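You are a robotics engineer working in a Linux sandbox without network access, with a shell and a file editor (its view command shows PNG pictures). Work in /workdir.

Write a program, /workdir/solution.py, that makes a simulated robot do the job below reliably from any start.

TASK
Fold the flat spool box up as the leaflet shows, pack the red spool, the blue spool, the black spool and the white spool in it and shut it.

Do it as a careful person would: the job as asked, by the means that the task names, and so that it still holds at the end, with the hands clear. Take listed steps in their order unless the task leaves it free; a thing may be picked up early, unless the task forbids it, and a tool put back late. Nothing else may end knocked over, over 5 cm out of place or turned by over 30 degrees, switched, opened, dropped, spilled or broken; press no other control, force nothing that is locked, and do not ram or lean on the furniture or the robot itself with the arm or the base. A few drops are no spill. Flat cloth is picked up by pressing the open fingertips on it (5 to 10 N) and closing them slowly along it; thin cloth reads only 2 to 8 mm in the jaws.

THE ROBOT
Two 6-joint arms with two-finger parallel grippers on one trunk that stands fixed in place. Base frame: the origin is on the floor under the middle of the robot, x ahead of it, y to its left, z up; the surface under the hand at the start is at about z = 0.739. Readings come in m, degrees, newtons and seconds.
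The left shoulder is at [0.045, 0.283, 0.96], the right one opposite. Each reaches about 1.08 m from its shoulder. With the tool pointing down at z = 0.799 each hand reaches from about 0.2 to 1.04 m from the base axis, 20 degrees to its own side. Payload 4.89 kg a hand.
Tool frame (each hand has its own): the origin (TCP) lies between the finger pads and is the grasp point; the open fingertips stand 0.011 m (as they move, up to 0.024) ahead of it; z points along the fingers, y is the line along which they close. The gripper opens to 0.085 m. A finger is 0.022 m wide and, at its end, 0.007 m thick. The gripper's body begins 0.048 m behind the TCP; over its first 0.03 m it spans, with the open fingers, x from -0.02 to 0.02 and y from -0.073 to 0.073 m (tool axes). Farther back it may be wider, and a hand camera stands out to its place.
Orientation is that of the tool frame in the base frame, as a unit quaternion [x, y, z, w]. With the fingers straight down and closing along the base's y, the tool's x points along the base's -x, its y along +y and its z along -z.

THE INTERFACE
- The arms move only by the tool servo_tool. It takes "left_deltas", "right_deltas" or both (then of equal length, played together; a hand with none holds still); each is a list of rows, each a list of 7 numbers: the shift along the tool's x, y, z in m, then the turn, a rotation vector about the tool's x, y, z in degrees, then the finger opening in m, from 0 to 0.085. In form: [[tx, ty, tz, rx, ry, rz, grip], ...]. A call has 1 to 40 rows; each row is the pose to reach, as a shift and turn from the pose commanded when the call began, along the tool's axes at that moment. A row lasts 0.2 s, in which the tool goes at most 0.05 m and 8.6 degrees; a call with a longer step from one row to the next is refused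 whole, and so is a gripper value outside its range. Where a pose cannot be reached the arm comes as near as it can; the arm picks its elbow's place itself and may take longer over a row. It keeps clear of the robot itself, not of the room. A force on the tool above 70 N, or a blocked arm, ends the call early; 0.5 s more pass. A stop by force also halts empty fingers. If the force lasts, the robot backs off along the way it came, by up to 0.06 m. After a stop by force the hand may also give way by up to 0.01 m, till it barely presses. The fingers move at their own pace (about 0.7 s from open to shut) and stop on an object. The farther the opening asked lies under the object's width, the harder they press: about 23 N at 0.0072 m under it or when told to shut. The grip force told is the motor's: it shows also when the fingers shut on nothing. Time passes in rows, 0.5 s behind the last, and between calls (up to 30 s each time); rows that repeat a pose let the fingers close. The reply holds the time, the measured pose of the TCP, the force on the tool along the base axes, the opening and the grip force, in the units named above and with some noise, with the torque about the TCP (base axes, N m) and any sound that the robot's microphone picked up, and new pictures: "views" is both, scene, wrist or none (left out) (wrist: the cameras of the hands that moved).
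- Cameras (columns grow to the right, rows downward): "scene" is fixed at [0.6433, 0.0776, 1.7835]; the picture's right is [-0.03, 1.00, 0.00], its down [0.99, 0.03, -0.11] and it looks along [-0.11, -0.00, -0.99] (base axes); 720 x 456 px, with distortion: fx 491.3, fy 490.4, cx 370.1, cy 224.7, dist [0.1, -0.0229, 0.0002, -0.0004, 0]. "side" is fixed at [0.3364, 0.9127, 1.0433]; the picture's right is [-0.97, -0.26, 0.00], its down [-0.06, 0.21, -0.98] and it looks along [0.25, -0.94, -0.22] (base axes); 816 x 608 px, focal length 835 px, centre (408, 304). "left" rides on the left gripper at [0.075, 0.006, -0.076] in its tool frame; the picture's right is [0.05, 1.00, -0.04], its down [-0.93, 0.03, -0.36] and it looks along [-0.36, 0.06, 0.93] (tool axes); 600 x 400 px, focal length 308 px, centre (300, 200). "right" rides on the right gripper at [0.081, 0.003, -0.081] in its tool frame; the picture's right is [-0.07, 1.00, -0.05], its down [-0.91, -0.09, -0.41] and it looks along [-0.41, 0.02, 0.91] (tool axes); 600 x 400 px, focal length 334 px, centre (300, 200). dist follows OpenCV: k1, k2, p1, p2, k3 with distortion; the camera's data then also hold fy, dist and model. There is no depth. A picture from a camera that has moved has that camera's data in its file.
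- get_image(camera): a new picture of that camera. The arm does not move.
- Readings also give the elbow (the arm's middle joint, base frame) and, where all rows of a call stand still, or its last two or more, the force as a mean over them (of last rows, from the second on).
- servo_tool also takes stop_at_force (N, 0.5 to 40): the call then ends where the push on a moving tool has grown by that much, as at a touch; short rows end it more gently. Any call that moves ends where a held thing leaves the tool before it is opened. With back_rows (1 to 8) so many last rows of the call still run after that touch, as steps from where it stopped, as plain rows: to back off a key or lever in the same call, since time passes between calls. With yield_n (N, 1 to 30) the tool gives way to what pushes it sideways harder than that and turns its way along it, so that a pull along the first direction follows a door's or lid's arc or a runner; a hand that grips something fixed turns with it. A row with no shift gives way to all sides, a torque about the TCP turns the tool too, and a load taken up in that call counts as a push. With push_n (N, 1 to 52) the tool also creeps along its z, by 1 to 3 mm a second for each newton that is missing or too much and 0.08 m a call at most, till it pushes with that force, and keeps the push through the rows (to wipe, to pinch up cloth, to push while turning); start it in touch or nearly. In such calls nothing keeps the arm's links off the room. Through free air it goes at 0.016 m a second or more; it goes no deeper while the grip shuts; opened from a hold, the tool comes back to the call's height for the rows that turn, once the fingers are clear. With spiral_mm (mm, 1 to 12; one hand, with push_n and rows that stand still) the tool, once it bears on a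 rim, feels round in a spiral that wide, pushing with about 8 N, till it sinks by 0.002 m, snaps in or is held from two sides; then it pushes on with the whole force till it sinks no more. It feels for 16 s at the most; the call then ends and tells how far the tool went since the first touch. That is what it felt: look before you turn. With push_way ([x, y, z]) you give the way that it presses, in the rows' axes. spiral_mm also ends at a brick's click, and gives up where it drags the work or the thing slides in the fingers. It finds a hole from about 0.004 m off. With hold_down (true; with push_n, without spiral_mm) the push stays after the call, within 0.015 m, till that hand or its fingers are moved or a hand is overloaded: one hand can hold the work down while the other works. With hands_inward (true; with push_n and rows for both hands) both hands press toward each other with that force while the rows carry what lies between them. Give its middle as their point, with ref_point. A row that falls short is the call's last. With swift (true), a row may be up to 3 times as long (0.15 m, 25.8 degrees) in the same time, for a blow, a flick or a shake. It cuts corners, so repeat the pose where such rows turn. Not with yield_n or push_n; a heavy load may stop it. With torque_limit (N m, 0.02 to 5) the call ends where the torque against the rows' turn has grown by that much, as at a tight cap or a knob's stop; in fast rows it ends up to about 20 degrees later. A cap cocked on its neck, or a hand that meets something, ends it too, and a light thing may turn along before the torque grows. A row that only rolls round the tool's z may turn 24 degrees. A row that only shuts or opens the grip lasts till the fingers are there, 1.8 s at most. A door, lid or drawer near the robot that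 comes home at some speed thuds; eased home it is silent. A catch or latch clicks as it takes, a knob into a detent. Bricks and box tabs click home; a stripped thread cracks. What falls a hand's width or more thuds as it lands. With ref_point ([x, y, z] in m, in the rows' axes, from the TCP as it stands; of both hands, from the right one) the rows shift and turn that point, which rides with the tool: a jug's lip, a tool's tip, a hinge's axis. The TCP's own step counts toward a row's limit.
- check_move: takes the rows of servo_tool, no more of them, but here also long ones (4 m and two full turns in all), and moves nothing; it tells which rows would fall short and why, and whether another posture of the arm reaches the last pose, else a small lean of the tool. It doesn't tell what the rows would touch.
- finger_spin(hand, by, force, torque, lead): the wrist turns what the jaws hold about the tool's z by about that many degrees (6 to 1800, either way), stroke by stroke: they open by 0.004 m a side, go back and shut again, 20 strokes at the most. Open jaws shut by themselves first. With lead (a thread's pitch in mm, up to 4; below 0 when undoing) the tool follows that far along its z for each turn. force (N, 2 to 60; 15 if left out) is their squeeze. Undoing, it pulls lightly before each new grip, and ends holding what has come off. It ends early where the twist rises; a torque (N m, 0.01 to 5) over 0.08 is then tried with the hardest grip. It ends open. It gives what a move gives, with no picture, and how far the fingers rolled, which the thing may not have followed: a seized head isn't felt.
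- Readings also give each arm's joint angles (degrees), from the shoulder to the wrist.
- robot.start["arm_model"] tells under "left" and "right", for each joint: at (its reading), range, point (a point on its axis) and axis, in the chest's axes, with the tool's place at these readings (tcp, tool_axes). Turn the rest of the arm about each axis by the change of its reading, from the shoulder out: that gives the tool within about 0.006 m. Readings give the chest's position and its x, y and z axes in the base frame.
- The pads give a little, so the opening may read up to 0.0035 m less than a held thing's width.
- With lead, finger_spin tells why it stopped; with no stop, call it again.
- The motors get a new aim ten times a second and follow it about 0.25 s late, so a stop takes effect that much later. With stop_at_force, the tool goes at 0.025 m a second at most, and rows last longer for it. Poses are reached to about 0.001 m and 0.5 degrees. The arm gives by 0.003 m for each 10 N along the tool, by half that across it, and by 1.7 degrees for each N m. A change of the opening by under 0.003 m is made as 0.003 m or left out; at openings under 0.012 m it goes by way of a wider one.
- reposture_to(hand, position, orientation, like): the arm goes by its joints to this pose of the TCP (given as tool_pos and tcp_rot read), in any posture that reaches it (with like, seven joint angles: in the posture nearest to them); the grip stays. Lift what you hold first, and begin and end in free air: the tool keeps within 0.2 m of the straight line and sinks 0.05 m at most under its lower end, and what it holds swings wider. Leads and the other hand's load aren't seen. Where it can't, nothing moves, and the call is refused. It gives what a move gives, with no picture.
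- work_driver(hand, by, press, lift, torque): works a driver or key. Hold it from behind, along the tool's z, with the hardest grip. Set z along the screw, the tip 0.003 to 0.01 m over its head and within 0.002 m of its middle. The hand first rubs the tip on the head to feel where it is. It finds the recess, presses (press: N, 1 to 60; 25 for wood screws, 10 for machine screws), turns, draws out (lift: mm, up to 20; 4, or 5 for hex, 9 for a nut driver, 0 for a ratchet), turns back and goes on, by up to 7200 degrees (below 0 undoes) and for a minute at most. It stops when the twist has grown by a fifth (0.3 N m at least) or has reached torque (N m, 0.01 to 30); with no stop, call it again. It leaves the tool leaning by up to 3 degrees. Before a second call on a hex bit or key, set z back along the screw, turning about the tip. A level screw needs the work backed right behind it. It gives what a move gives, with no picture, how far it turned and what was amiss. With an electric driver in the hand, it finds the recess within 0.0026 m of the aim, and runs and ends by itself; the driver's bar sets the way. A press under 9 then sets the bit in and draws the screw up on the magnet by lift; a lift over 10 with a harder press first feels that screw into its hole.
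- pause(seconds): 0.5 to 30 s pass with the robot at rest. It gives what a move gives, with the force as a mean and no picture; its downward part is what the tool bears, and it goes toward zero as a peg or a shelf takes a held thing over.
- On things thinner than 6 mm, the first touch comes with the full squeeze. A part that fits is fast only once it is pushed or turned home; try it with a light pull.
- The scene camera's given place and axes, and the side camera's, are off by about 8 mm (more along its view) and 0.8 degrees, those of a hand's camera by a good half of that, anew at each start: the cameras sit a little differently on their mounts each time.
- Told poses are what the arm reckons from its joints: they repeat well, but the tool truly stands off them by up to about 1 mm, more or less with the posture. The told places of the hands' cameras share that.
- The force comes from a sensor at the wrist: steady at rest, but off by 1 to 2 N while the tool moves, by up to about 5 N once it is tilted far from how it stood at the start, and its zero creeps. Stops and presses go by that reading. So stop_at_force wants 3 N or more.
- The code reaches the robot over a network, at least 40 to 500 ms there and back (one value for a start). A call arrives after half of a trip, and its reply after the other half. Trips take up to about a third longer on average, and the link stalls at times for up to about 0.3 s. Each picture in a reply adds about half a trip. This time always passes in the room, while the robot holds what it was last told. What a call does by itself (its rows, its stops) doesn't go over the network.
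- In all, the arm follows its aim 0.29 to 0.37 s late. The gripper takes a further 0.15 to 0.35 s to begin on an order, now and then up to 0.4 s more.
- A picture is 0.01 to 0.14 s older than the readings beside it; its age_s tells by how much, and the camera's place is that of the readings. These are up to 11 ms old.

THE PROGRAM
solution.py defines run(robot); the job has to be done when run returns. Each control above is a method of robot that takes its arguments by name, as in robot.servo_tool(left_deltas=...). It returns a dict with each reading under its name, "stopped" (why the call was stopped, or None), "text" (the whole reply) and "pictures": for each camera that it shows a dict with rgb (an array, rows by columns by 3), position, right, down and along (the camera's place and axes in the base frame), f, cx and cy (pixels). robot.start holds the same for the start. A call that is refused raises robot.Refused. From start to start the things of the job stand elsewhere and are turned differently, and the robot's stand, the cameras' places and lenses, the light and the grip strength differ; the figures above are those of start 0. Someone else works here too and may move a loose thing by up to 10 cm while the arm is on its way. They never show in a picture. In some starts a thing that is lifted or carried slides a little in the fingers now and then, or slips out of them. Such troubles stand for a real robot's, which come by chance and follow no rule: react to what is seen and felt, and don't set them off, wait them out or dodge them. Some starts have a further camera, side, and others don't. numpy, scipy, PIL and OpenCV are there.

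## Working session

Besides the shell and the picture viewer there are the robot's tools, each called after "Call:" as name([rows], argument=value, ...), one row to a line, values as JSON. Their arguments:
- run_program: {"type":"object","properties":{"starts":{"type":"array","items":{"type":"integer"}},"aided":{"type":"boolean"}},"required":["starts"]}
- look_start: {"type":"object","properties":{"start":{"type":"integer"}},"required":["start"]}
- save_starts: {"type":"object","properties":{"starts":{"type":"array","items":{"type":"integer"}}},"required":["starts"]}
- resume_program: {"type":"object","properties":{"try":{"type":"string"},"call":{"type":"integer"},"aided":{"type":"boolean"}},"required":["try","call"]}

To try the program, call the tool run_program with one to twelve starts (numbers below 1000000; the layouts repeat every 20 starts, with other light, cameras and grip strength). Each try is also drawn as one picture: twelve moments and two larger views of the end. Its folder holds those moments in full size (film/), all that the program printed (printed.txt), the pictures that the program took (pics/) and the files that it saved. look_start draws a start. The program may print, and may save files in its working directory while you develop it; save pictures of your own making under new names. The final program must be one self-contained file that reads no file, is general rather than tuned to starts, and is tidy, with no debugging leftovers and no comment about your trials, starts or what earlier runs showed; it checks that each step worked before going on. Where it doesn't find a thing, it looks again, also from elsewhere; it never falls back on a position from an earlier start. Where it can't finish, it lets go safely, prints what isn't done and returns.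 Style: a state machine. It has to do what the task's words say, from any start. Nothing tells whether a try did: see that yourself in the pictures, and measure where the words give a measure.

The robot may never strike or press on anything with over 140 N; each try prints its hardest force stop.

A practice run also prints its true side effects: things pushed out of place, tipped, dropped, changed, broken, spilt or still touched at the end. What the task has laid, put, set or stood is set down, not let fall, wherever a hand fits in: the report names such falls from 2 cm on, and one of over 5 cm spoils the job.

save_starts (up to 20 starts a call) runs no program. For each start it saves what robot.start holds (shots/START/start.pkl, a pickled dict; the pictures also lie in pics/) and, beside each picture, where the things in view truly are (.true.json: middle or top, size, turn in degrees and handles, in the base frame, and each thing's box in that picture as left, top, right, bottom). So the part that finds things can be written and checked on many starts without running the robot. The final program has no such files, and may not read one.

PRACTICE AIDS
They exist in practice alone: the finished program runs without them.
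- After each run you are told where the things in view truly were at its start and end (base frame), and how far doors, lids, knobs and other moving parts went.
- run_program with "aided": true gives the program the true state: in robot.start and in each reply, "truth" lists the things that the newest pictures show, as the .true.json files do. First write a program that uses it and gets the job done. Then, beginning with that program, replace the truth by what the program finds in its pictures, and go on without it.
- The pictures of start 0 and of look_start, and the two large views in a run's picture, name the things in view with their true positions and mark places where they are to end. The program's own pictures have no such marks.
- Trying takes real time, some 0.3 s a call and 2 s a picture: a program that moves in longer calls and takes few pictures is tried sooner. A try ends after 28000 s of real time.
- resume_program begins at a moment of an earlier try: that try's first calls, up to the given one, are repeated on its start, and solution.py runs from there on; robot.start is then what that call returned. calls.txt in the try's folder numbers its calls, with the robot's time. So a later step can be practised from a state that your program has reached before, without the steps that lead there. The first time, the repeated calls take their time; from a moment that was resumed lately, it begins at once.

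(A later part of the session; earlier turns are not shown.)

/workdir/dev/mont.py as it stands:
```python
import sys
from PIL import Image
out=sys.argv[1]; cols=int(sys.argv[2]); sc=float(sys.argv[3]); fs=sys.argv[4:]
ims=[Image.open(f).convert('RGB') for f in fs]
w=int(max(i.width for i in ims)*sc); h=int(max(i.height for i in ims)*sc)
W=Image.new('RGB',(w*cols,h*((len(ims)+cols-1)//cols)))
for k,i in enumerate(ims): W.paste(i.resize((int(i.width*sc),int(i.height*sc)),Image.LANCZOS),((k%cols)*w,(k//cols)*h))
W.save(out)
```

View /workdir/dev/m0.png

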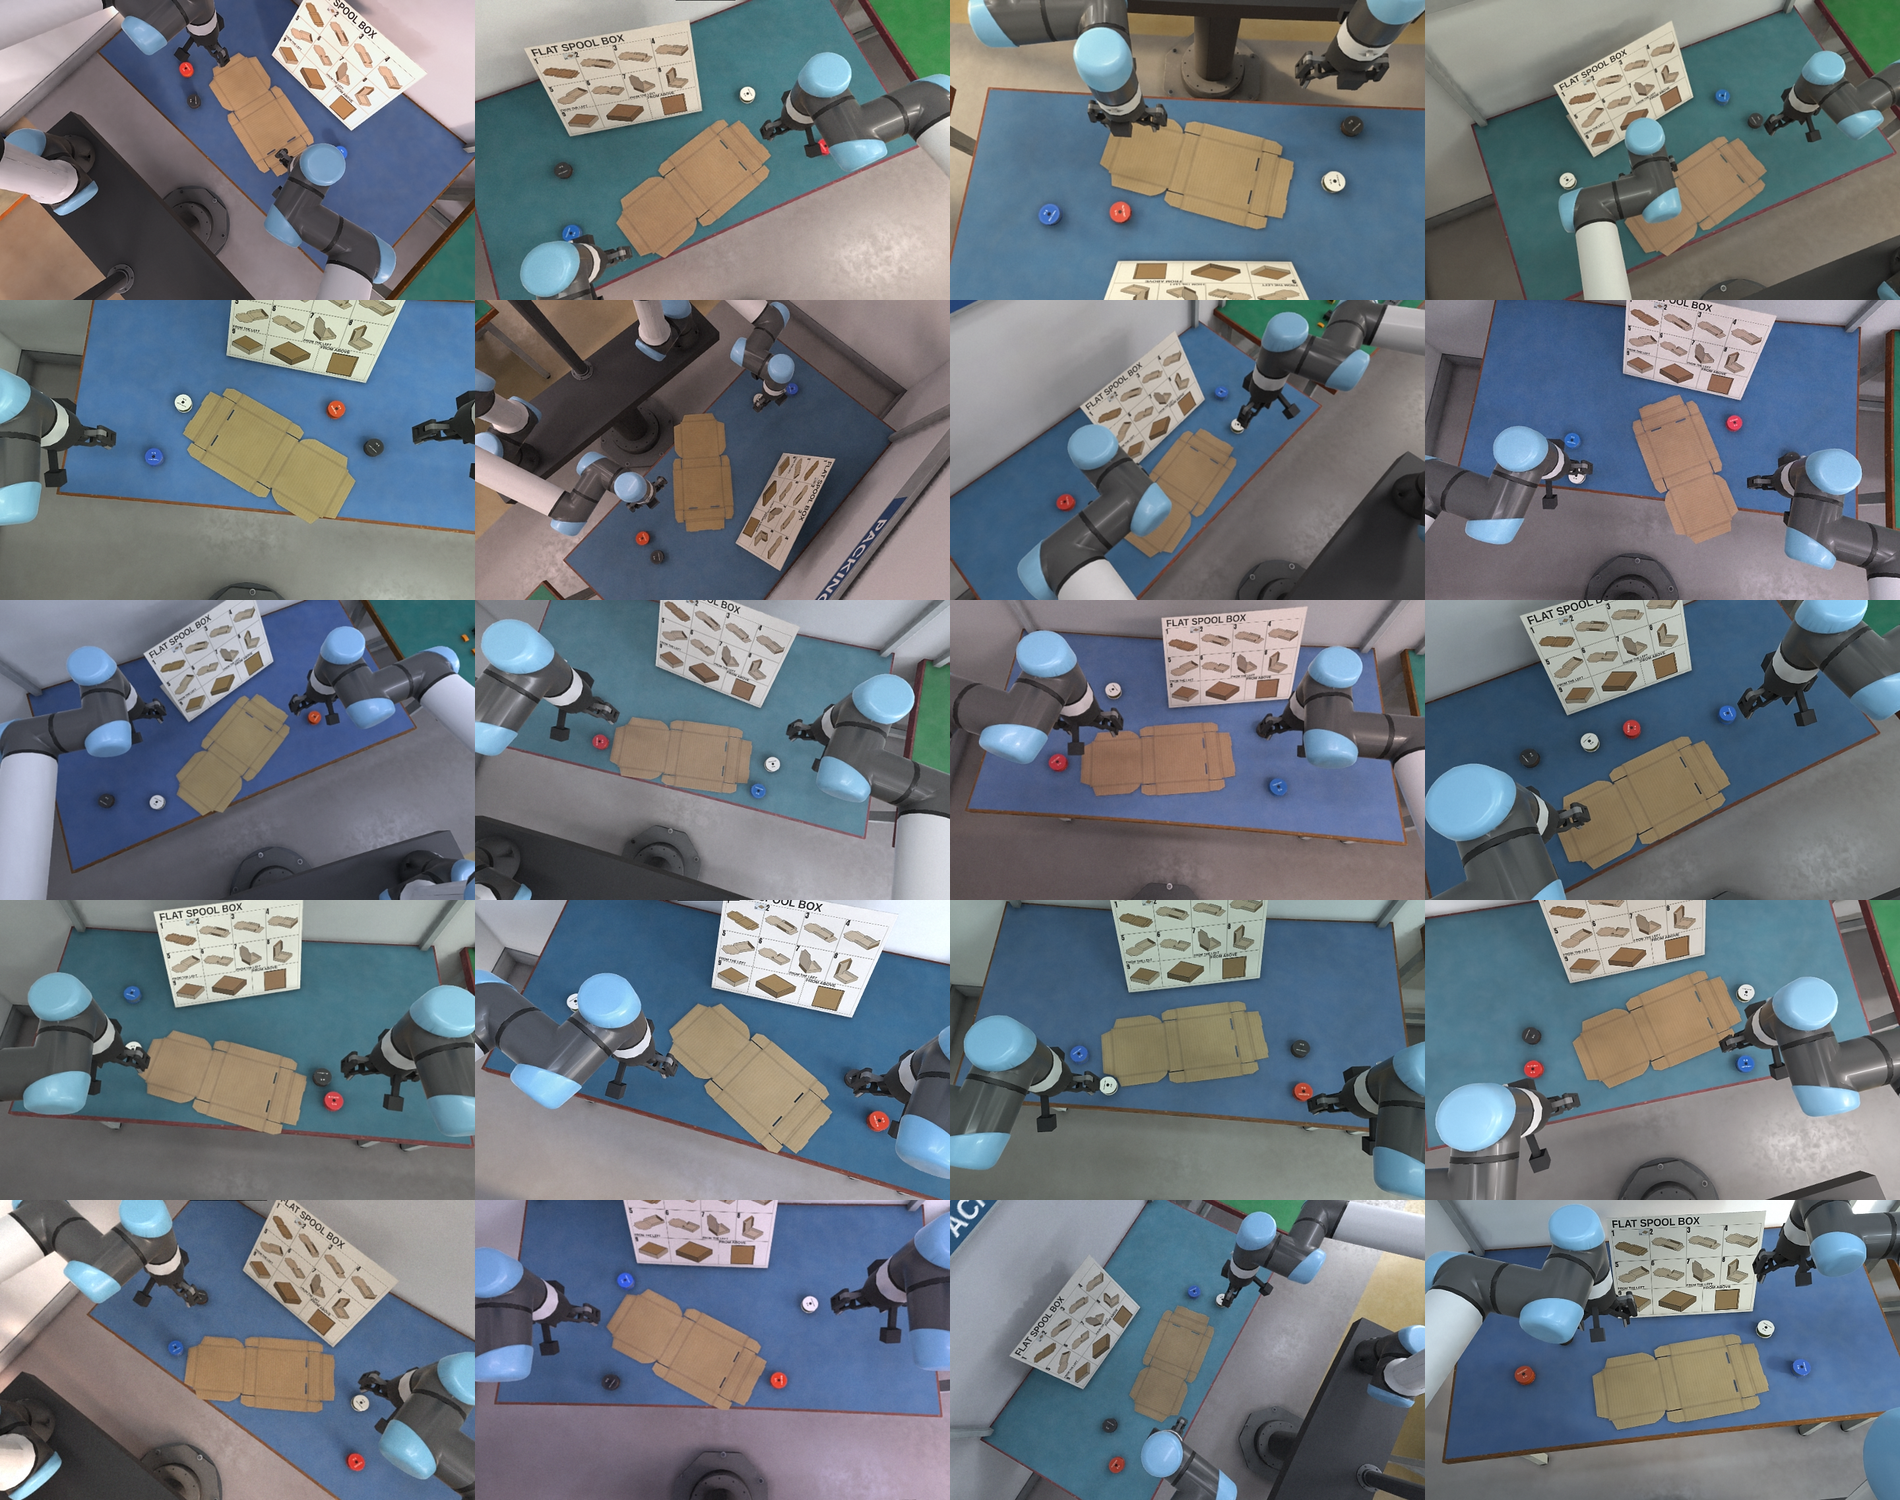

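```bash
cd /workdir && cat dev/lib1.py && cat dev/f1.py
```

```text
import numpy as np, cv2, pickle
from scipy.spatial.transform import Rotation as Rot
np.set_printoptions(precision=1,suppress=True,linewidth=160)
def unit(v):
    v=np.asarray(v,float); return v/np.linalg.norm(v)
def frame(z,x=None,y=None):
    z=unit(z)
    if x is not None:
        y=unit(np.cross(z,x)); x=np.cross(y,z)
    else:
        x=unit(np.cross(y,z)); y=np.cross(z,x)
    return np.column_stack([x,y,z])
def rot(axis,deg): return Rot.from_rotvec(unit(axis)*deg,degrees=True).as_matrix()
sin=lambda d:np.sin(np.radians(d))
cos=lambda d:np.cos(np.radians(d))
EX,EY,EZ=np.eye(3)
def tip_ahead(g):
    # mm the fingertips stand ahead of the TCP at opening g (mm)
    return 24-57*(1-np.sqrt(1-((g/2-6)/57)**2))
class Bot:
    """All in mm, box frame"""
    def __init__(s,robot):
        s.r=robot; s.last=robot.start; s.cmd={}; s.grip={}
        s.B=np.eye(3); s.o=np.zeros(3); s.T={}; s.quiet=False
        for h in('left','right'):
            p,R=s.meas(h); s.cmd[h]=(p-R@(R.T@np.array(s.last[h+'_ft_force'])*[.15,.15,.3]),R); s.grip[h]=min(85,1000*s.last[h+'_opening'])
        s.upd()
    def upd(s):
        for t in s.last.get('truth') or []: s.T[t['name'].replace('flat spool box ','')]=t
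    def truth_pose(s):
        T={t['name'].replace('flat spool box ',''):t for t in s.last.get('truth') or []}
        M={('flat spool box','centre'):0,('left side','pivot'):-81.5,('right side','pivot'):81.5,('front wall','pivot'):-86.6j,('back wall','pivot'):86.6j}
        flat=lambda n:abs(s.T.get(n,{'now':0})['now'])<2
        if flat('back wall'): M.update({('lid','pivot'):125.9j,('lid','centre'):207.2j,('lid flap','pivot'):288.4j,('left lid wing','pivot'):-77.3+207.2j,('right lid wing','pivot'):77.3+207.2j})
        if flat('front wall'): M.update({('wall top','pivot'):-125.6j,('inner wall','pivot'):-132.1j})
        K=[k for k in M if k[0] in T]
        A=np.array([M[k] for k in K]); B=np.array([T[k[0]][k[1]][:2] for k in K])@[1000,1000j]
        y=np.radians(T['flat spool box']['yaw'])
        a=np.angle(np.sum((B-B.mean())*np.conj(A-A.mean()))+57**2*np.exp(1j*y)); c=B.mean()-A.mean()*np.exp(1j*a)
        return c.real,c.imag,np.degrees(a)
    def truth_box(s,z=None):
        x,y,a=s.truth_pose()
        s.o=np.array([x,y,z or s.o[2] or s.T['flat spool box']['centre'][2]*1000-1.5]); s.B=rot(EZ,a)
    def angles(s):
        T={t['name'].replace('flat spool box ',''):t for t in s.last.get('truth') or []}
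        b=T.get('flat spool box')
        old=getattr(s,'old',{}); T={n:t for n,t in T.items() if 'now' in t and abs(t['now']-old.get(n,0))>.9}; s.old={**old,**{n:t['now'] for n,t in T.items()}}
        if b:
            bp=np.array([*s.truth_pose(),b['tilt']])
            if abs(bp-getattr(s,'bp',0)).max()<.5: b=None
            else: s.bp=bp
        return ' '.join(f"{''.join(w[0] for w in n.split()) if n!='lid' else n}={t['now']:.0f}" for n,t in sorted(T.items()))+(' box %.1f,%.1f,%.1f'%s.truth_pose()+(f" t{b['tilt']}" if b['tilt'] else '') if b else '')
    def meas(s,h):
        return np.array(s.last[h+'_tool_pos'])*1000,Rot.from_quat(s.last[h+'_tcp_rot']).as_matrix()
    def tip(s,h,cmd=False):
        p,R=s.cmd[h] if cmd else s.meas(h)
        return s.B.T@(p+R[:,2]*tip_ahead(s.grip[h])-s.o), s.B.T@R
    def force(s,h): return s.B.T@np.array(s.last[h+'_ft_force'])
    def path(s,P,v=30,w=8,hold=0,text=False,**kw):
        """P: hand -> list of (tip, R, g) in box frame"""
        hs=list(P); W={}
        for h in hs:
            p,R=s.cmd[h]; g=s.grip[h]; W[h]=[(p,R,g)]
            for q in P[h]:
                t,Rn,gn=(list(q)+[None,None])[:3]
                R=R if Rn is None else s.B@Rn; g=g if gn is None else gn
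                W[h].append((s.o+s.B@np.array(t,float)-R[:,2]*tip_ahead(g),R,g))
        rows={h:[] for h in hs}
        for i in range(1,len(W[hs[0]])):
            n=1
            for h in hs:
                a,b=W[h][i-1],W[h][i]
                n=max(n,np.linalg.norm(b[0]-a[0])/v,np.degrees(Rot.from_matrix(a[1].T@b[1]).magnitude())/w)
            n=int(np.ceil(n))
            for h in hs:
                a,b=W[h][i-1],W[h][i]; rv=Rot.from_matrix(a[1].T@b[1]).as_rotvec()
                rows[h]+=[(a[0]+(b[0]-a[0])*k/n,a[1]@Rot.from_rotvec(rv*k/n).as_matrix(),b[2]) for k in range(1,n+1)]
        for h in hs: rows[h]+=[rows[h][-1]]*hold
        N=len(rows[hs[0]])
        for k in range(0,N,40):
            A={}
            for h in hs:
                p0,R0=s.cmd[h]
                A[h+'_deltas']=[[*map(float,R0.T@(p-p0)/1000),*map(float,Rot.from_matrix(R0.T@R).as_rotvec(degrees=True)),g/1000] for p,R,g in rows[h][k:k+40]]
            k2=dict(kw)
            if k+40<N: k2.pop('views',None)
            if 'push_way' in k2: k2['push_way']=[float(a) for a in s.cmd[hs[0]][1].T@s.B@unit(k2['push_way'])]
            s.last=s.r.servo_tool(**A,**k2); s.upd()
            short=False
            for h in hs:
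                p,R,g=rows[h][k:k+40][-1]; s.grip[h]=g
                pm,Rm=s.meas(h); F=Rm.T@np.array(s.last[h+'_ft_force'])
                est=pm-Rm@(F*[.15,.15,.3])
                short|=np.linalg.norm(est-p)>9 and not s.last['stopped'] and 'push_n' not in kw
                s.cmd[h]=(est,Rm) if short else (est,R) if s.last['stopped'] or 'push_n' in kw else (p,R)
                if np.linalg.norm(F)<2.5 and np.linalg.norm(pm-s.cmd[h][0])>1.6: s.cmd[h]=(pm,s.cmd[h][1])
                if np.linalg.norm(F)<2.5 and Rot.from_matrix(Rm.T@s.cmd[h][1]).magnitude()>.015: s.cmd[h]=(s.cmd[h][0],Rm)
            if s.last['stopped'] or short: break
        if s.quiet and not short: return s.last
        print(f"{s.last['t']:.1f}",' | '.join(f"{h[0]} {s.tip(h)[0]} F{s.force(h)} g{s.last[h+'_opening']*1000:.1f}" for h in hs),(s.last['stopped'] or '')[:17],'SHORT' if short else '',s.angles())
        X=[l for l in s.last['text'].split('\n') if not l.startswith(('left_','right_','chest','t:','left joints','right joints','stopped in row','stops so far'))]
        if X: print('   >>',X)
        return s.last
    def go(s,h,p,R=None,g=None,**kw): return s.path({h:[(p,R,g)]},**kw)
    def rel(s,h,d,**kw): return s.go(h,s.tip(h,True)[0]+d,**kw)
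    def pic(s,c):
        r=s.r.get_image(camera=c); s.last={**s.last,**r}; s.upd(); print('  pic',c,s.angles()); return r['pictures'][c]
def wall_pose(hinge,out,L,a,d,tilt,g,cam):
    """tip pose so that the outer pad bears on a wall at angle a; out = outward direction when flat"""
    out=np.array(out,float); hinge=np.array(hinge,float)
    u=out*cos(a)+EZ*sin(a); n=out*sin(a)-EZ*cos(a)
    up=out*sin(tilt)+EZ*cos(tilt); inn=-out*cos(tilt)+EZ*sin(tilt)
    e=hinge+u*L+n*1.5-d*(up if a<90-tilt else u)
    return e+inn*g/2,frame(-up,x=cam),g
def hold(b,h,p,R,F=35):
    b.go(h,[p[0],p[1],12],R,0)
    b.go(h,[p[0],p[1],-10],stop_at_force=4)
    b.rel(h,[0,0,0],hold=5,push_n=F,push_way=[0,0,-1],hold_down=True)
def lift_edge(b,h,hinge,out,L,cam,N,angles,tilt=7,g=36):
    out=np.array(out,float)
    p,R,g=wall_pose(hinge,out,L,0,0,tilt,g,cam); p=p+out*4
    z=max(b.tip(h)[0][2],60)
    b.path({h:[([*b.tip(h)[0][:2],z],),([p[0],p[1],z],R,g),(p+[0,0,10],)]})
    b.go(h,p-[0,0,8],stop_at_force=4)
    b.rel(h,[0,0,-.2],hold=6,push_n=N,push_way=-out)
    p=b.tip(h,True)[0]
    b.path({h:[(p-out*L*(1-cos(a))+EZ*L*sin(a),) for a in angles]})

def fold_side(b,h,sg,As,cam=-EY,y=-20):
    hinge=np.array([81.7*sg,y,1.5]); out=np.array([sg,0,0])
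    lift_edge(b,h,hinge,out,39.3,cam,17,range(4,33,4),tilt=6,g=40)
    p=b.tip(h,True)[0]
    b.path({h:[(p+out*3-EZ*7,),(p+out*6-EZ*12,),(p+out*14-EZ*12,)]},v=4); b.truth_box()
    def W(a,d=None): return wall_pose(hinge,out,39.3,a,np.interp(a,[40,70],[3,11]) if d is None else d,20,40,cam)
    p,R_,g=W(10); b.path({h:[(p+out*5+EZ*3,R_),(p+out*5,)]})
    b.path({h:[(W(a)[0]-out*3*(a<45),) for a in np.linspace(10,70,13)]},hold=2)
    a0=70
    for A in As:
        b.path({h:[W(a) for a in np.linspace(a0,A,10)]},hold=2)
        b.last=b.r.pause(seconds=10); print('peak',b.angles(),b.force(h))
        a0=.5*A-10
        b.path({h:[W(a) for a in np.linspace(A,a0,8)]},hold=2)
    b.rel(h,[0,0,50])
def fold_ear(b,h,sg,sy,A=147):
    H=np.array([sg*81.7,sy*83.25,13])
    def P(a,up=0,r=27):
        u=sy*EY*cos(a)-sg*EX*sin(a); n=-sy*EY*sin(a)-sg*EX*cos(a)
        return H+u*r-n*(1.5+11*abs(n[0])+7*abs(n[1]))+EZ*up,frame(-EZ+n*.12,x=-EX),0
    b.path({h:[P(-50,50),P(-50)]})
    b.path({h:[P(a) for a in np.linspace(-50,A,16)]},hold=1)
    b.last=b.r.pause(seconds=8); print('peak',b.angles(),b.force(h))
    b.path({h:[P(a) for a in np.linspace(A,70,7)]+[P(70,50)]})
def raise_front(b,h):
    hinge=np.array([0,-86.65,1.5]); out=-EY; cam=-EX; L=83
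    lift_edge(b,h,hinge-EY*37,out,46,cam,14,np.arange(4,45,4),tilt=6,g=40)
    p=b.tip(h,True)[0]
    b.path({h:[(p+out*7-EZ*10,),(p+out*14-EZ*20,),(p+out*22-EZ*20,)]},v=5); b.truth_box()
    def W(a,d=None): return wall_pose(hinge,out,L,a,np.interp(a,[30,70],[6,20]) if d is None else d,20,40,cam)
    p,R_,g=W(7); b.path({h:[(p+out*5+EZ*3,R_),(p+out*5,)]})
    b.path({h:[(W(a)[0]-out*min(6,a/2.5),) for a in np.linspace(7,70,13)]+[W(72,35),W(76,50)]},hold=2)
    b.path({h:[W(a,52) for a in (80,85,90,95)]},hold=2)
    b.path({h:[W(a,d) for a,d in ((85,50),(75,45),(65,25),(55,15),(45,10),(35,10))]},hold=2)
def roll(b,h):
    g=34; R=frame(-EZ,x=-EX)
    # y,z of the inner finger's pad edge
    P=lambda y,z,g=g:([0,y-g/2,z],R,g)
    b.rel(h,[0,-5,45]); b.path({h:[P(-172,90),P(-172,42)]})
    b.path({h:[P(-86.65-83*cos(a)-13,1.5+83*sin(a)-14) for a in np.linspace(42,90,9)]},hold=1)
    for f in (20,40,60,75,90):
        # f: turn of the inner wall from upright
        t=min(f,90); c=np.array([-86.65+6.7*sin(t),40.35+6.7*cos(t)])
        k=c+28*np.array([sin(f),cos(f)])+1.5*np.array([-cos(f),sin(f)])
        b.path({h:[P(k[0]-7,k[1])]},v=4,hold=1)
    y=k[0]-7
    for z in (35,28,21,14): b.path({h:[P(y,z)]},v=4,hold=1)
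    b.pic('side')
    for g in (26,20,15,12,6): b.path({h:[P(-88.2+max(g,9.7)/2+g/2,14,g)]},hold=3,text=True)
    b.path({h:[P(-88.2+4.85+3,10,6)]},hold=3,text=True)
    b.path({h:[P(-88.2+4.85+15,12,30)]},hold=3,text=True)
    b.rel(h,[0,0,60])
def raise_back(b,h):
    hinge=np.array([0,86.65,1.5]); out=EY; cam=-EX; L=232.5
    lift_edge(b,h,[0,288.7,1.5],out,31.3,cam,15,np.arange(4,41,4),tilt=6,g=40)
    p=b.tip(h,True)[0]
    b.path({h:[(p+out*4-EZ*7,),(p+out*8-EZ*12,),(p+out*16-EZ*12,)]},v=4); b.truth_box()
    def W(a,d): return wall_pose(hinge,out,L,a,d,np.interp(a,[2,18,35,100],[20,45,45,-15]),40,cam)
    p,R_,g=W(2,4); b.path({h:[(p+out*8+EZ*4,R_),(p+out*8,),(p-out*2,)]},hold=1)
    for a in (5,10,20,35,50,65,80,90,100,105):
        p,R_,g=W(a,np.interp(a,[10,35],[4,20])); b.path({h:[(p-out*2,R_)]},v=10,hold=1)
    b.last=b.r.pause(seconds=8); print('peak',b.angles(),b.force(h))
    b.path({h:[W(a,20) for a in np.linspace(100,35,8)]},hold=1)
    b.rel(h,[0,50,20])
def lid_axes(beta): return np.array([0,cos(beta),sin(beta)]),np.array([0,-sin(beta),cos(beta)])
BH=np.array([0,86.65,1.5])
def fold_lid_panel(b,h,sg,beta=40,W=157):
    """sg=+-1 wing, 0 flap"""
    tau=22
    def P(a,g,rho,mm,be=beta,back=0):
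        e,m=lid_axes(be); o=sg*EX if sg else e; u=o*cos(a)+m*sin(a)
        H=BH+e*163+sg*77*EX if sg else BH+e*202.05
        R=frame(-(e*cos(tau)+u*sin(tau)),x=-sg*u) if sg else frame(-u,x=-EX)
        return H+o*rho+m*mm+u*(10.2 if sg else 0)-R[:,2]*back,R,g
    G=lambda a,g,be=beta,back=0:P(a,g,9*cos(a),9*sin(a),be,back)
    a0,a1,b1=(0,100,beta) if sg else (19,110,22)
    b.path({h:[G(a0,50,back=75),G(a0,50)]})
    b.path({h:[G(a0,0)]},hold=3)
    b.path({h:[G(a,0,be) for a,be in np.linspace((a0,beta),(a1,b1),16)]},hold=20)
    if sg:
        b.path({h:[G(a,0) for a in np.linspace(a1,55,7)]}); b.path({h:[G(55,20)]}); b.path({h:[G(55,20,back=70)]}); return
    b.path({h:[G(a,0,be) for a,be in np.linspace((a1,b1),(64,beta),8)]},hold=1)
    b.path({h:[G(64,20)]})
    def K(w,be,out=0,sq=0):
        ga=min(38,(180-w)/2); F=np.array([26*cos(w)+1.5*sin(w),26*sin(w)-1.5*cos(w)]); g=(F[1]+1.5)/cos(ga)
        C=F-np.array([sin(ga),cos(ga)])*g/2
        return P(-ga,g-sq,C[0]+out,C[1],be)
    k=K(62,beta-6,30)
    b.path({h:[G(64,20,back=50),(k[0]-k[1][:,2]*(50 if sg else 0),k[1],k[2]),k,K(62,beta-6),K(62,beta+4)]},hold=1)
    b.path({h:[K(w,beta+4) for w in np.linspace(62,110,7)]},hold=1)
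    for w in (120,130,140,150,W): b.path({h:[K(w,beta+4,sq=2)]},hold=2); print(b.last['stopped']) if b.last['stopped'] else 0
    b.last=b.r.pause(seconds=8); print('peak',b.angles(),b.force(h))
    b.path({h:[K(w,beta+4,sq=-4) for w in np.linspace(W,62,10)]+[K(62,beta-6,sq=-4),K(62,beta-6,30,sq=-4)]},hold=1)
def close_lid(b,h):
    def P(T,off=0):
        bw=min(T,90); e,m=lid_axes(T); el=min(T-25,90); z=-np.array([0,cos(el),sin(el)]); y=np.array([0,-sin(el),cos(el)])
        return BH+lid_axes(bw)[0]*39.05+e*148-m*(1.5+off)-y*7,frame(z,x=-EX),0
    p,R,g=P(40,15); b.path({h:[(p-R[:,2]*60,R,g),(p,)]})
    for T in (60,80,100,120,140,160,165,170,174,177,179): b.path({h:[P(T)]},v=12,hold=1)
    b.rel(h,[0,0,-10],stop_at_force=5)
    b.rel(h,[0,0,0],hold=8,push_n=12)
    b.last=b.r.pause(seconds=10); print('peak',b.angles(),b.force(h))
    for k in range(3): b.rel(h,[0,0,15])
    b.rel(h,[0,50,150]); b.last=b.r.pause(seconds=10); print(b.angles())
def close2(b,L,F,beta=39):
    def P(sg,T,x,bwm=91):
        bw=min(T,bwm); e,m=lid_axes(T); c=BH+lid_axes(bw)[0]*39.05+e*128+m*21+EX*sg*x
        R=frame([-sg*.2,-sg*.25,-1],x=-EX)
        return c-R[:,0]*sg*11,R,0
    def both(Q,**kw): b.path({L:[P(1,*q) for q in Q],F:[P(-1,*q) for q in Q]},**kw)
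    b.path({h:[(P(sg,beta,112)[0]+EZ*90,*P(sg,beta,112)[1:]),P(sg,beta,112)] for h,sg in ((L,1),(F,-1))})
    both([(beta,76.5)],v=6,hold=2); b.pic('side')
    for T in (60,80,100,120,135,145,155,165): both([(T,76.5,np.interp(T,[145,165],[91,88.5]))],v=12,hold=1)
    b.pic('side')
    both([(165,95,88.5)],v=6,hold=2)
    b.path({L:[(b.tip(L)[0]+EZ*60,),([0,-45,110],frame(-EZ,x=-EX))],F:[(b.tip(F)[0]+EZ*60,),([-60,-250,150],)]})
    for z in (75,65,58,52,46,42): b.go(L,[0,86.65-np.sqrt(136**2-(z-42)**2),z],hold=1)
    b.last=b.r.pause(seconds=10); print('peak',b.angles(),b.force(L))
    b.rel(L,[0,0,15]); b.rel(L,[0,150,150]); b.last=b.r.pause(seconds=30); print(b.angles())
```

```bash
cd /workdir && cat dev/e3.py && cat dev/e4_guide.py && ls dev && cat dev/out.sh dev/tr.py && ls runs
```

```text
def run(robot):
    b=Bot(robot); b.pic('side'); b.truth_box(743.7); b.quiet=True
    for sg,W in ((1,0),(-1,0),(0,152)):
        b.go('left',[sg*100,330,200],views='both'); b.truth_box()
        fold_lid_panel(b,'left',sg,W=W); b.go('left',[sg*100,330,200])
    b.rel('right',[0,0,100]); b.go('right',[0,-250,200],frame(-EZ,x=-EX),85)
    S={'red':(582,312),'blue':(504,-378),'black':(702,-356),'white':(849,160)}
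    for (n,xy),(sx,sy) in zip(S.items(),((-1,1),(-1,-1),(1,-1),(1,1))):
        p=b.B.T@(np.array([*xy,750])-b.o); h='left' if p[1]>0 else 'right'; R=frame(-EZ,x=[-1,-sx*sy,0])
        top=lambda q:[q[0],q[1],200]
        b.path({h:[(top(p),R,80),(p,)]},hold=3); f0=b.force(h)
        b.go(h,p,R,0,hold=2); w=b.last[h+'_opening']*1000
        b.go(h,top(p),hold=5); print(n,w,b.force(h)-f0)
        q=np.array([32*sx,32*sy+2,p[2]+3])
        b.path({h:[(top(q),),(q+EZ*6,)]}); b.go(h,q-EZ*5,stop_at_force=4)
        b.rel(h,[0,0,0],g=w+9,hold=2); b.path({h:[(top(q),),([0,330*np.sign(p[1]),200],)]})
    b.pic('scene'); b.pic('side'); b.quiet=False
    b.truth_box(); close2(b,'left','right'); b.pic('left')
    b.pic('side')
    print('.'*3000)
def run(robot):
    b=Bot(robot); b.pic('side'); b.truth_box(743.7); L='left'; F='right'
    R=frame([0,1,-1],x=-EX)
    b.path({L:[([0,-45,100],frame([0,-.2,-1],x=-EX)),([0,-45,72],)],F:[([0,-110,80],R),([0,-92,50],)]})
    b.go(F,[0,-80.5,50],v=4,hold=1)
    for z in (64,58): b.go(L,[0,-45,z],hold=1)
    b.go(F,[0,-140,100])
    for z in (52,47,44,41): b.go(L,[0,-47,z],hold=1)
    b.last=b.r.pause(seconds=10); print('peak',b.angles(),b.force(L))
    b.rel(L,[0,0,15]); b.rel(L,[0,150,150]); b.last=b.r.pause(seconds=30); print(b.angles()); b.last=b.r.pause(seconds=30); b.pic('side')
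    print('.'*3000)
crop.py
dims.py
e1.py
e2.py
e3.py
e4.py
e4_guide.py
f1.py
gr.py
lib0.py
lib1.py
m0.png
m1.png
mont.py
out.sh
rect.py
stats.py
stats2.py
tr.py
cd /workdir; for d in $(ls -d runs/* | tail -${1:-1}); do echo $d $(date +%T); grep -v '^\.\.\.\.\.' $d/printed.txt | sed 's/stopped in row/stop/; s/  */ /g' | cut -c1-${2:-300}; ls $d/pics | grep png | grep -v ^000 | tr '\n' ' '; tail -1 $d/calls.txt; done
import json,glob,pickle,numpy as np
def truth(s):
    T={}
    for f in glob.glob(f'/workdir/shots/{s}/pics/*.true.json'):
        for t in json.load(open(f))['things']: T[t['name']]=t
    return T
def start(s): return pickle.load(open(f'/workdir/shots/{s}/start.pkl','rb'))
002_start0
003_start0
004_start0
005_start0
006_start0
007_start0
008_start0
009_start0
009_start10
010_start10
011_start10
012_start10
013_start10
014_start10
015_start10
016_start10
017_start10
018_start10
019_start10
020_start0
021_start10
022_start10
023_start10
024_start10
025_start10
026_start10
027_start10
```

```bash
cd /workdir; nproc; free -g; python3 -c "import cv2,scipy,numpy;print(cv2.__version__,scipy.__version__,numpy.__version__)"; cat shots/0/pics/000_scene.true.json | head -c 3500
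```

```text
2
               total        used        free      shared  buff/cache   available
Mem:               3           0           3           0           0           3
Swap:              0           0           0
4.12.0 1.16.1 2.3.5
{"time_s": 0.0, "things": [{"name": "flat spool box", "centre": [0.633, 0.008, 0.741], "size": [0.163, 0.173, 0.003], "yaw": -13.0, "tilt": 0, "foot_top_z": [0.739, 0.742], "box": [286, 215, 386, 313]}, {"name": "red spool", "centre": [0.571, 0.399, 0.751], "size": [0.051, 0.051, 0.023], "yaw": -99.0, "tilt": 0, "foot_top_z": [0.739, 0.762], "box": [513, 225, 541, 251]}, {"name": "flat spool box inside", "top": [0.633, 0.01, 0.742], "size": [0.136, 0.136], "yaw": -13.0}, {"name": "blue spool", "centre": [0.74, -0.238, 0.751], "size": [0.051, 0.051, 0.023], "yaw": 87.0, "tilt": 0, "foot_top_z": [0.739, 0.762], "box": [198, 301, 227, 328]}, {"name": "black spool", "centre": [0.503, 0.286, 0.751], "size": [0.051, 0.051, 0.023], "yaw": -131.0, "tilt": 0, "foot_top_z": [0.739, 0.762], "box": [458, 191, 484, 217]}, {"name": "white spool", "centre": [0.525, -0.241, 0.751], "size": [0.051, 0.051, 0.023], "yaw": -79.0, "tilt": 0, "foot_top_z": [0.739, 0.762], "box": [202, 195, 231, 221]}, {"name": "flat spool box inner wall", "centre": [0.598, -0.139, 0.741], "handles": [[0.596, -0.15, 0.741]], "moves": "turns", "axis": [-0.97, 0.23, 0.0], "pivot": [0.603, -0.12, 0.741], "now": 0.0, "shut_open": [90.0, 0.0], "box": [248, 209, 285, 285]}, {"name": "flat spool box wall top", "centre": [0.603, -0.117, 0.741], "moves": "turns", "axis": [-0.97, 0.23, 0.0], "pivot": [0.604, -0.114, 0.741], "now": 0.0, "shut_open": [90.0, 0.0], "box": [265, 211, 288, 285]}, {"name": "flat spool box front wall", "centre": [0.609, -0.095, 0.741], "moves": "turns", "axis":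 [-0.97, 0.23, 0.0], "pivot": [0.613, -0.076, 0.741], "now": -0.0, "shut_open": [90.0, 0.0], "box": [266, 210, 306, 292]}, {"name": "flat spool box right front ear", "centre": [0.707, -0.119, 0.741], "handles": [[0.698, -0.136, 0.741]], "moves": "turns", "axis": [-0.97, 0.23, 0.0], "pivot": [0.713, -0.096, 0.741], "now": 0.0, "shut_open": [90.0, 0.0], "box": [260, 287, 287, 310]}, {"name": "flat spool box left lid wing", "centre": [0.592, 0.234, 0.741], "handles": [[0.586, 0.244, 0.741]], "moves": "turns", "axis": [0.23, 0.97, 0.0], "pivot": [0.605, 0.228, 0.741], "now": 0.0, "shut_open": [90.0, 0.0], "box": [407, 234, 478, 262]}, {"name": "flat spool box left back ear", "centre": [0.559, 0.134, 0.741], "handles": [[0.571, 0.148, 0.741]], "moves": "turns", "axis": [0.97, -0.23, 0.0], "pivot": [0.553, 0.113, 0.741], "now": 0.0, "shut_open": [90.0, 0.0], "box": [385, 219, 410, 240]}, {"name": "flat spool box left front ear", "centre": [0.51, -0.073, 0.741], "handles": [[0.514, -0.093, 0.741]], "moves": "turns", "axis": [-0.97, 0.23, 0.0], "pivot": [0.515, -0.049, 0.741], "now": 0.0, "shut_open": [90.0, 0.0], "box": [285, 195, 312, 214]}, {"name": "flat spool box right side", "centre": [0.732, -0.015, 0.741], "moves": "turns", "axis": [-0.23, -0.97, 0.0], "pivot": [0.712, -0.01, 0.741], "now": 0.0, "shut_open": [90.0, 0.0], "box": [282, 292, 365, 332]}, {"name": "flat spool box lid", "centre": [0.68, 0.21, 0.741], "moves": "turns", "axis": [0.97, -0.23, 0.0], "pivot": [0.662, 0.131, 0.741], "now": 0.0, "shut_open": [90.0, 0.0], "box": [386, 242, 481, 337]}, {"name": "flat spool box back wall", "centre": [0.657, 0.112, 0.741], "moves": "turns", "axis": [0.97, -0.23, 0.0], "pivot": [0.653, 0.093, 0.741], "now": -0.0, "shut_open": [90.0, 0.0], "box": [367, 236, 405, 317]}]}
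```

View /workdir/start0/pics/000_scene.png

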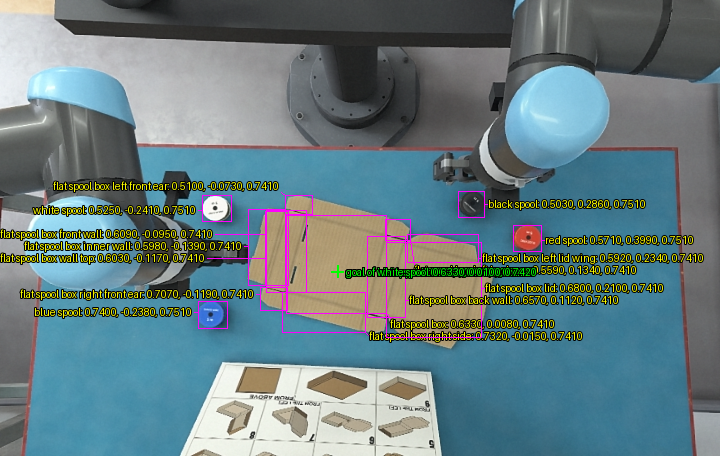

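```bash
cd /workdir && python3 dev/mont.py dev/m1.png 4 0.62 $(for i in $(seq 0 19); do echo shots/$i/pics/000_scene.png; done); ls shots/0/pics
```

```text
000_left.json
000_left.png
000_left.true.json
000_right.json
000_right.png
000_right.true.json
000_scene.json
000_scene.png
000_scene.true.json
000_side.json
000_side.png
000_side.true.json
```

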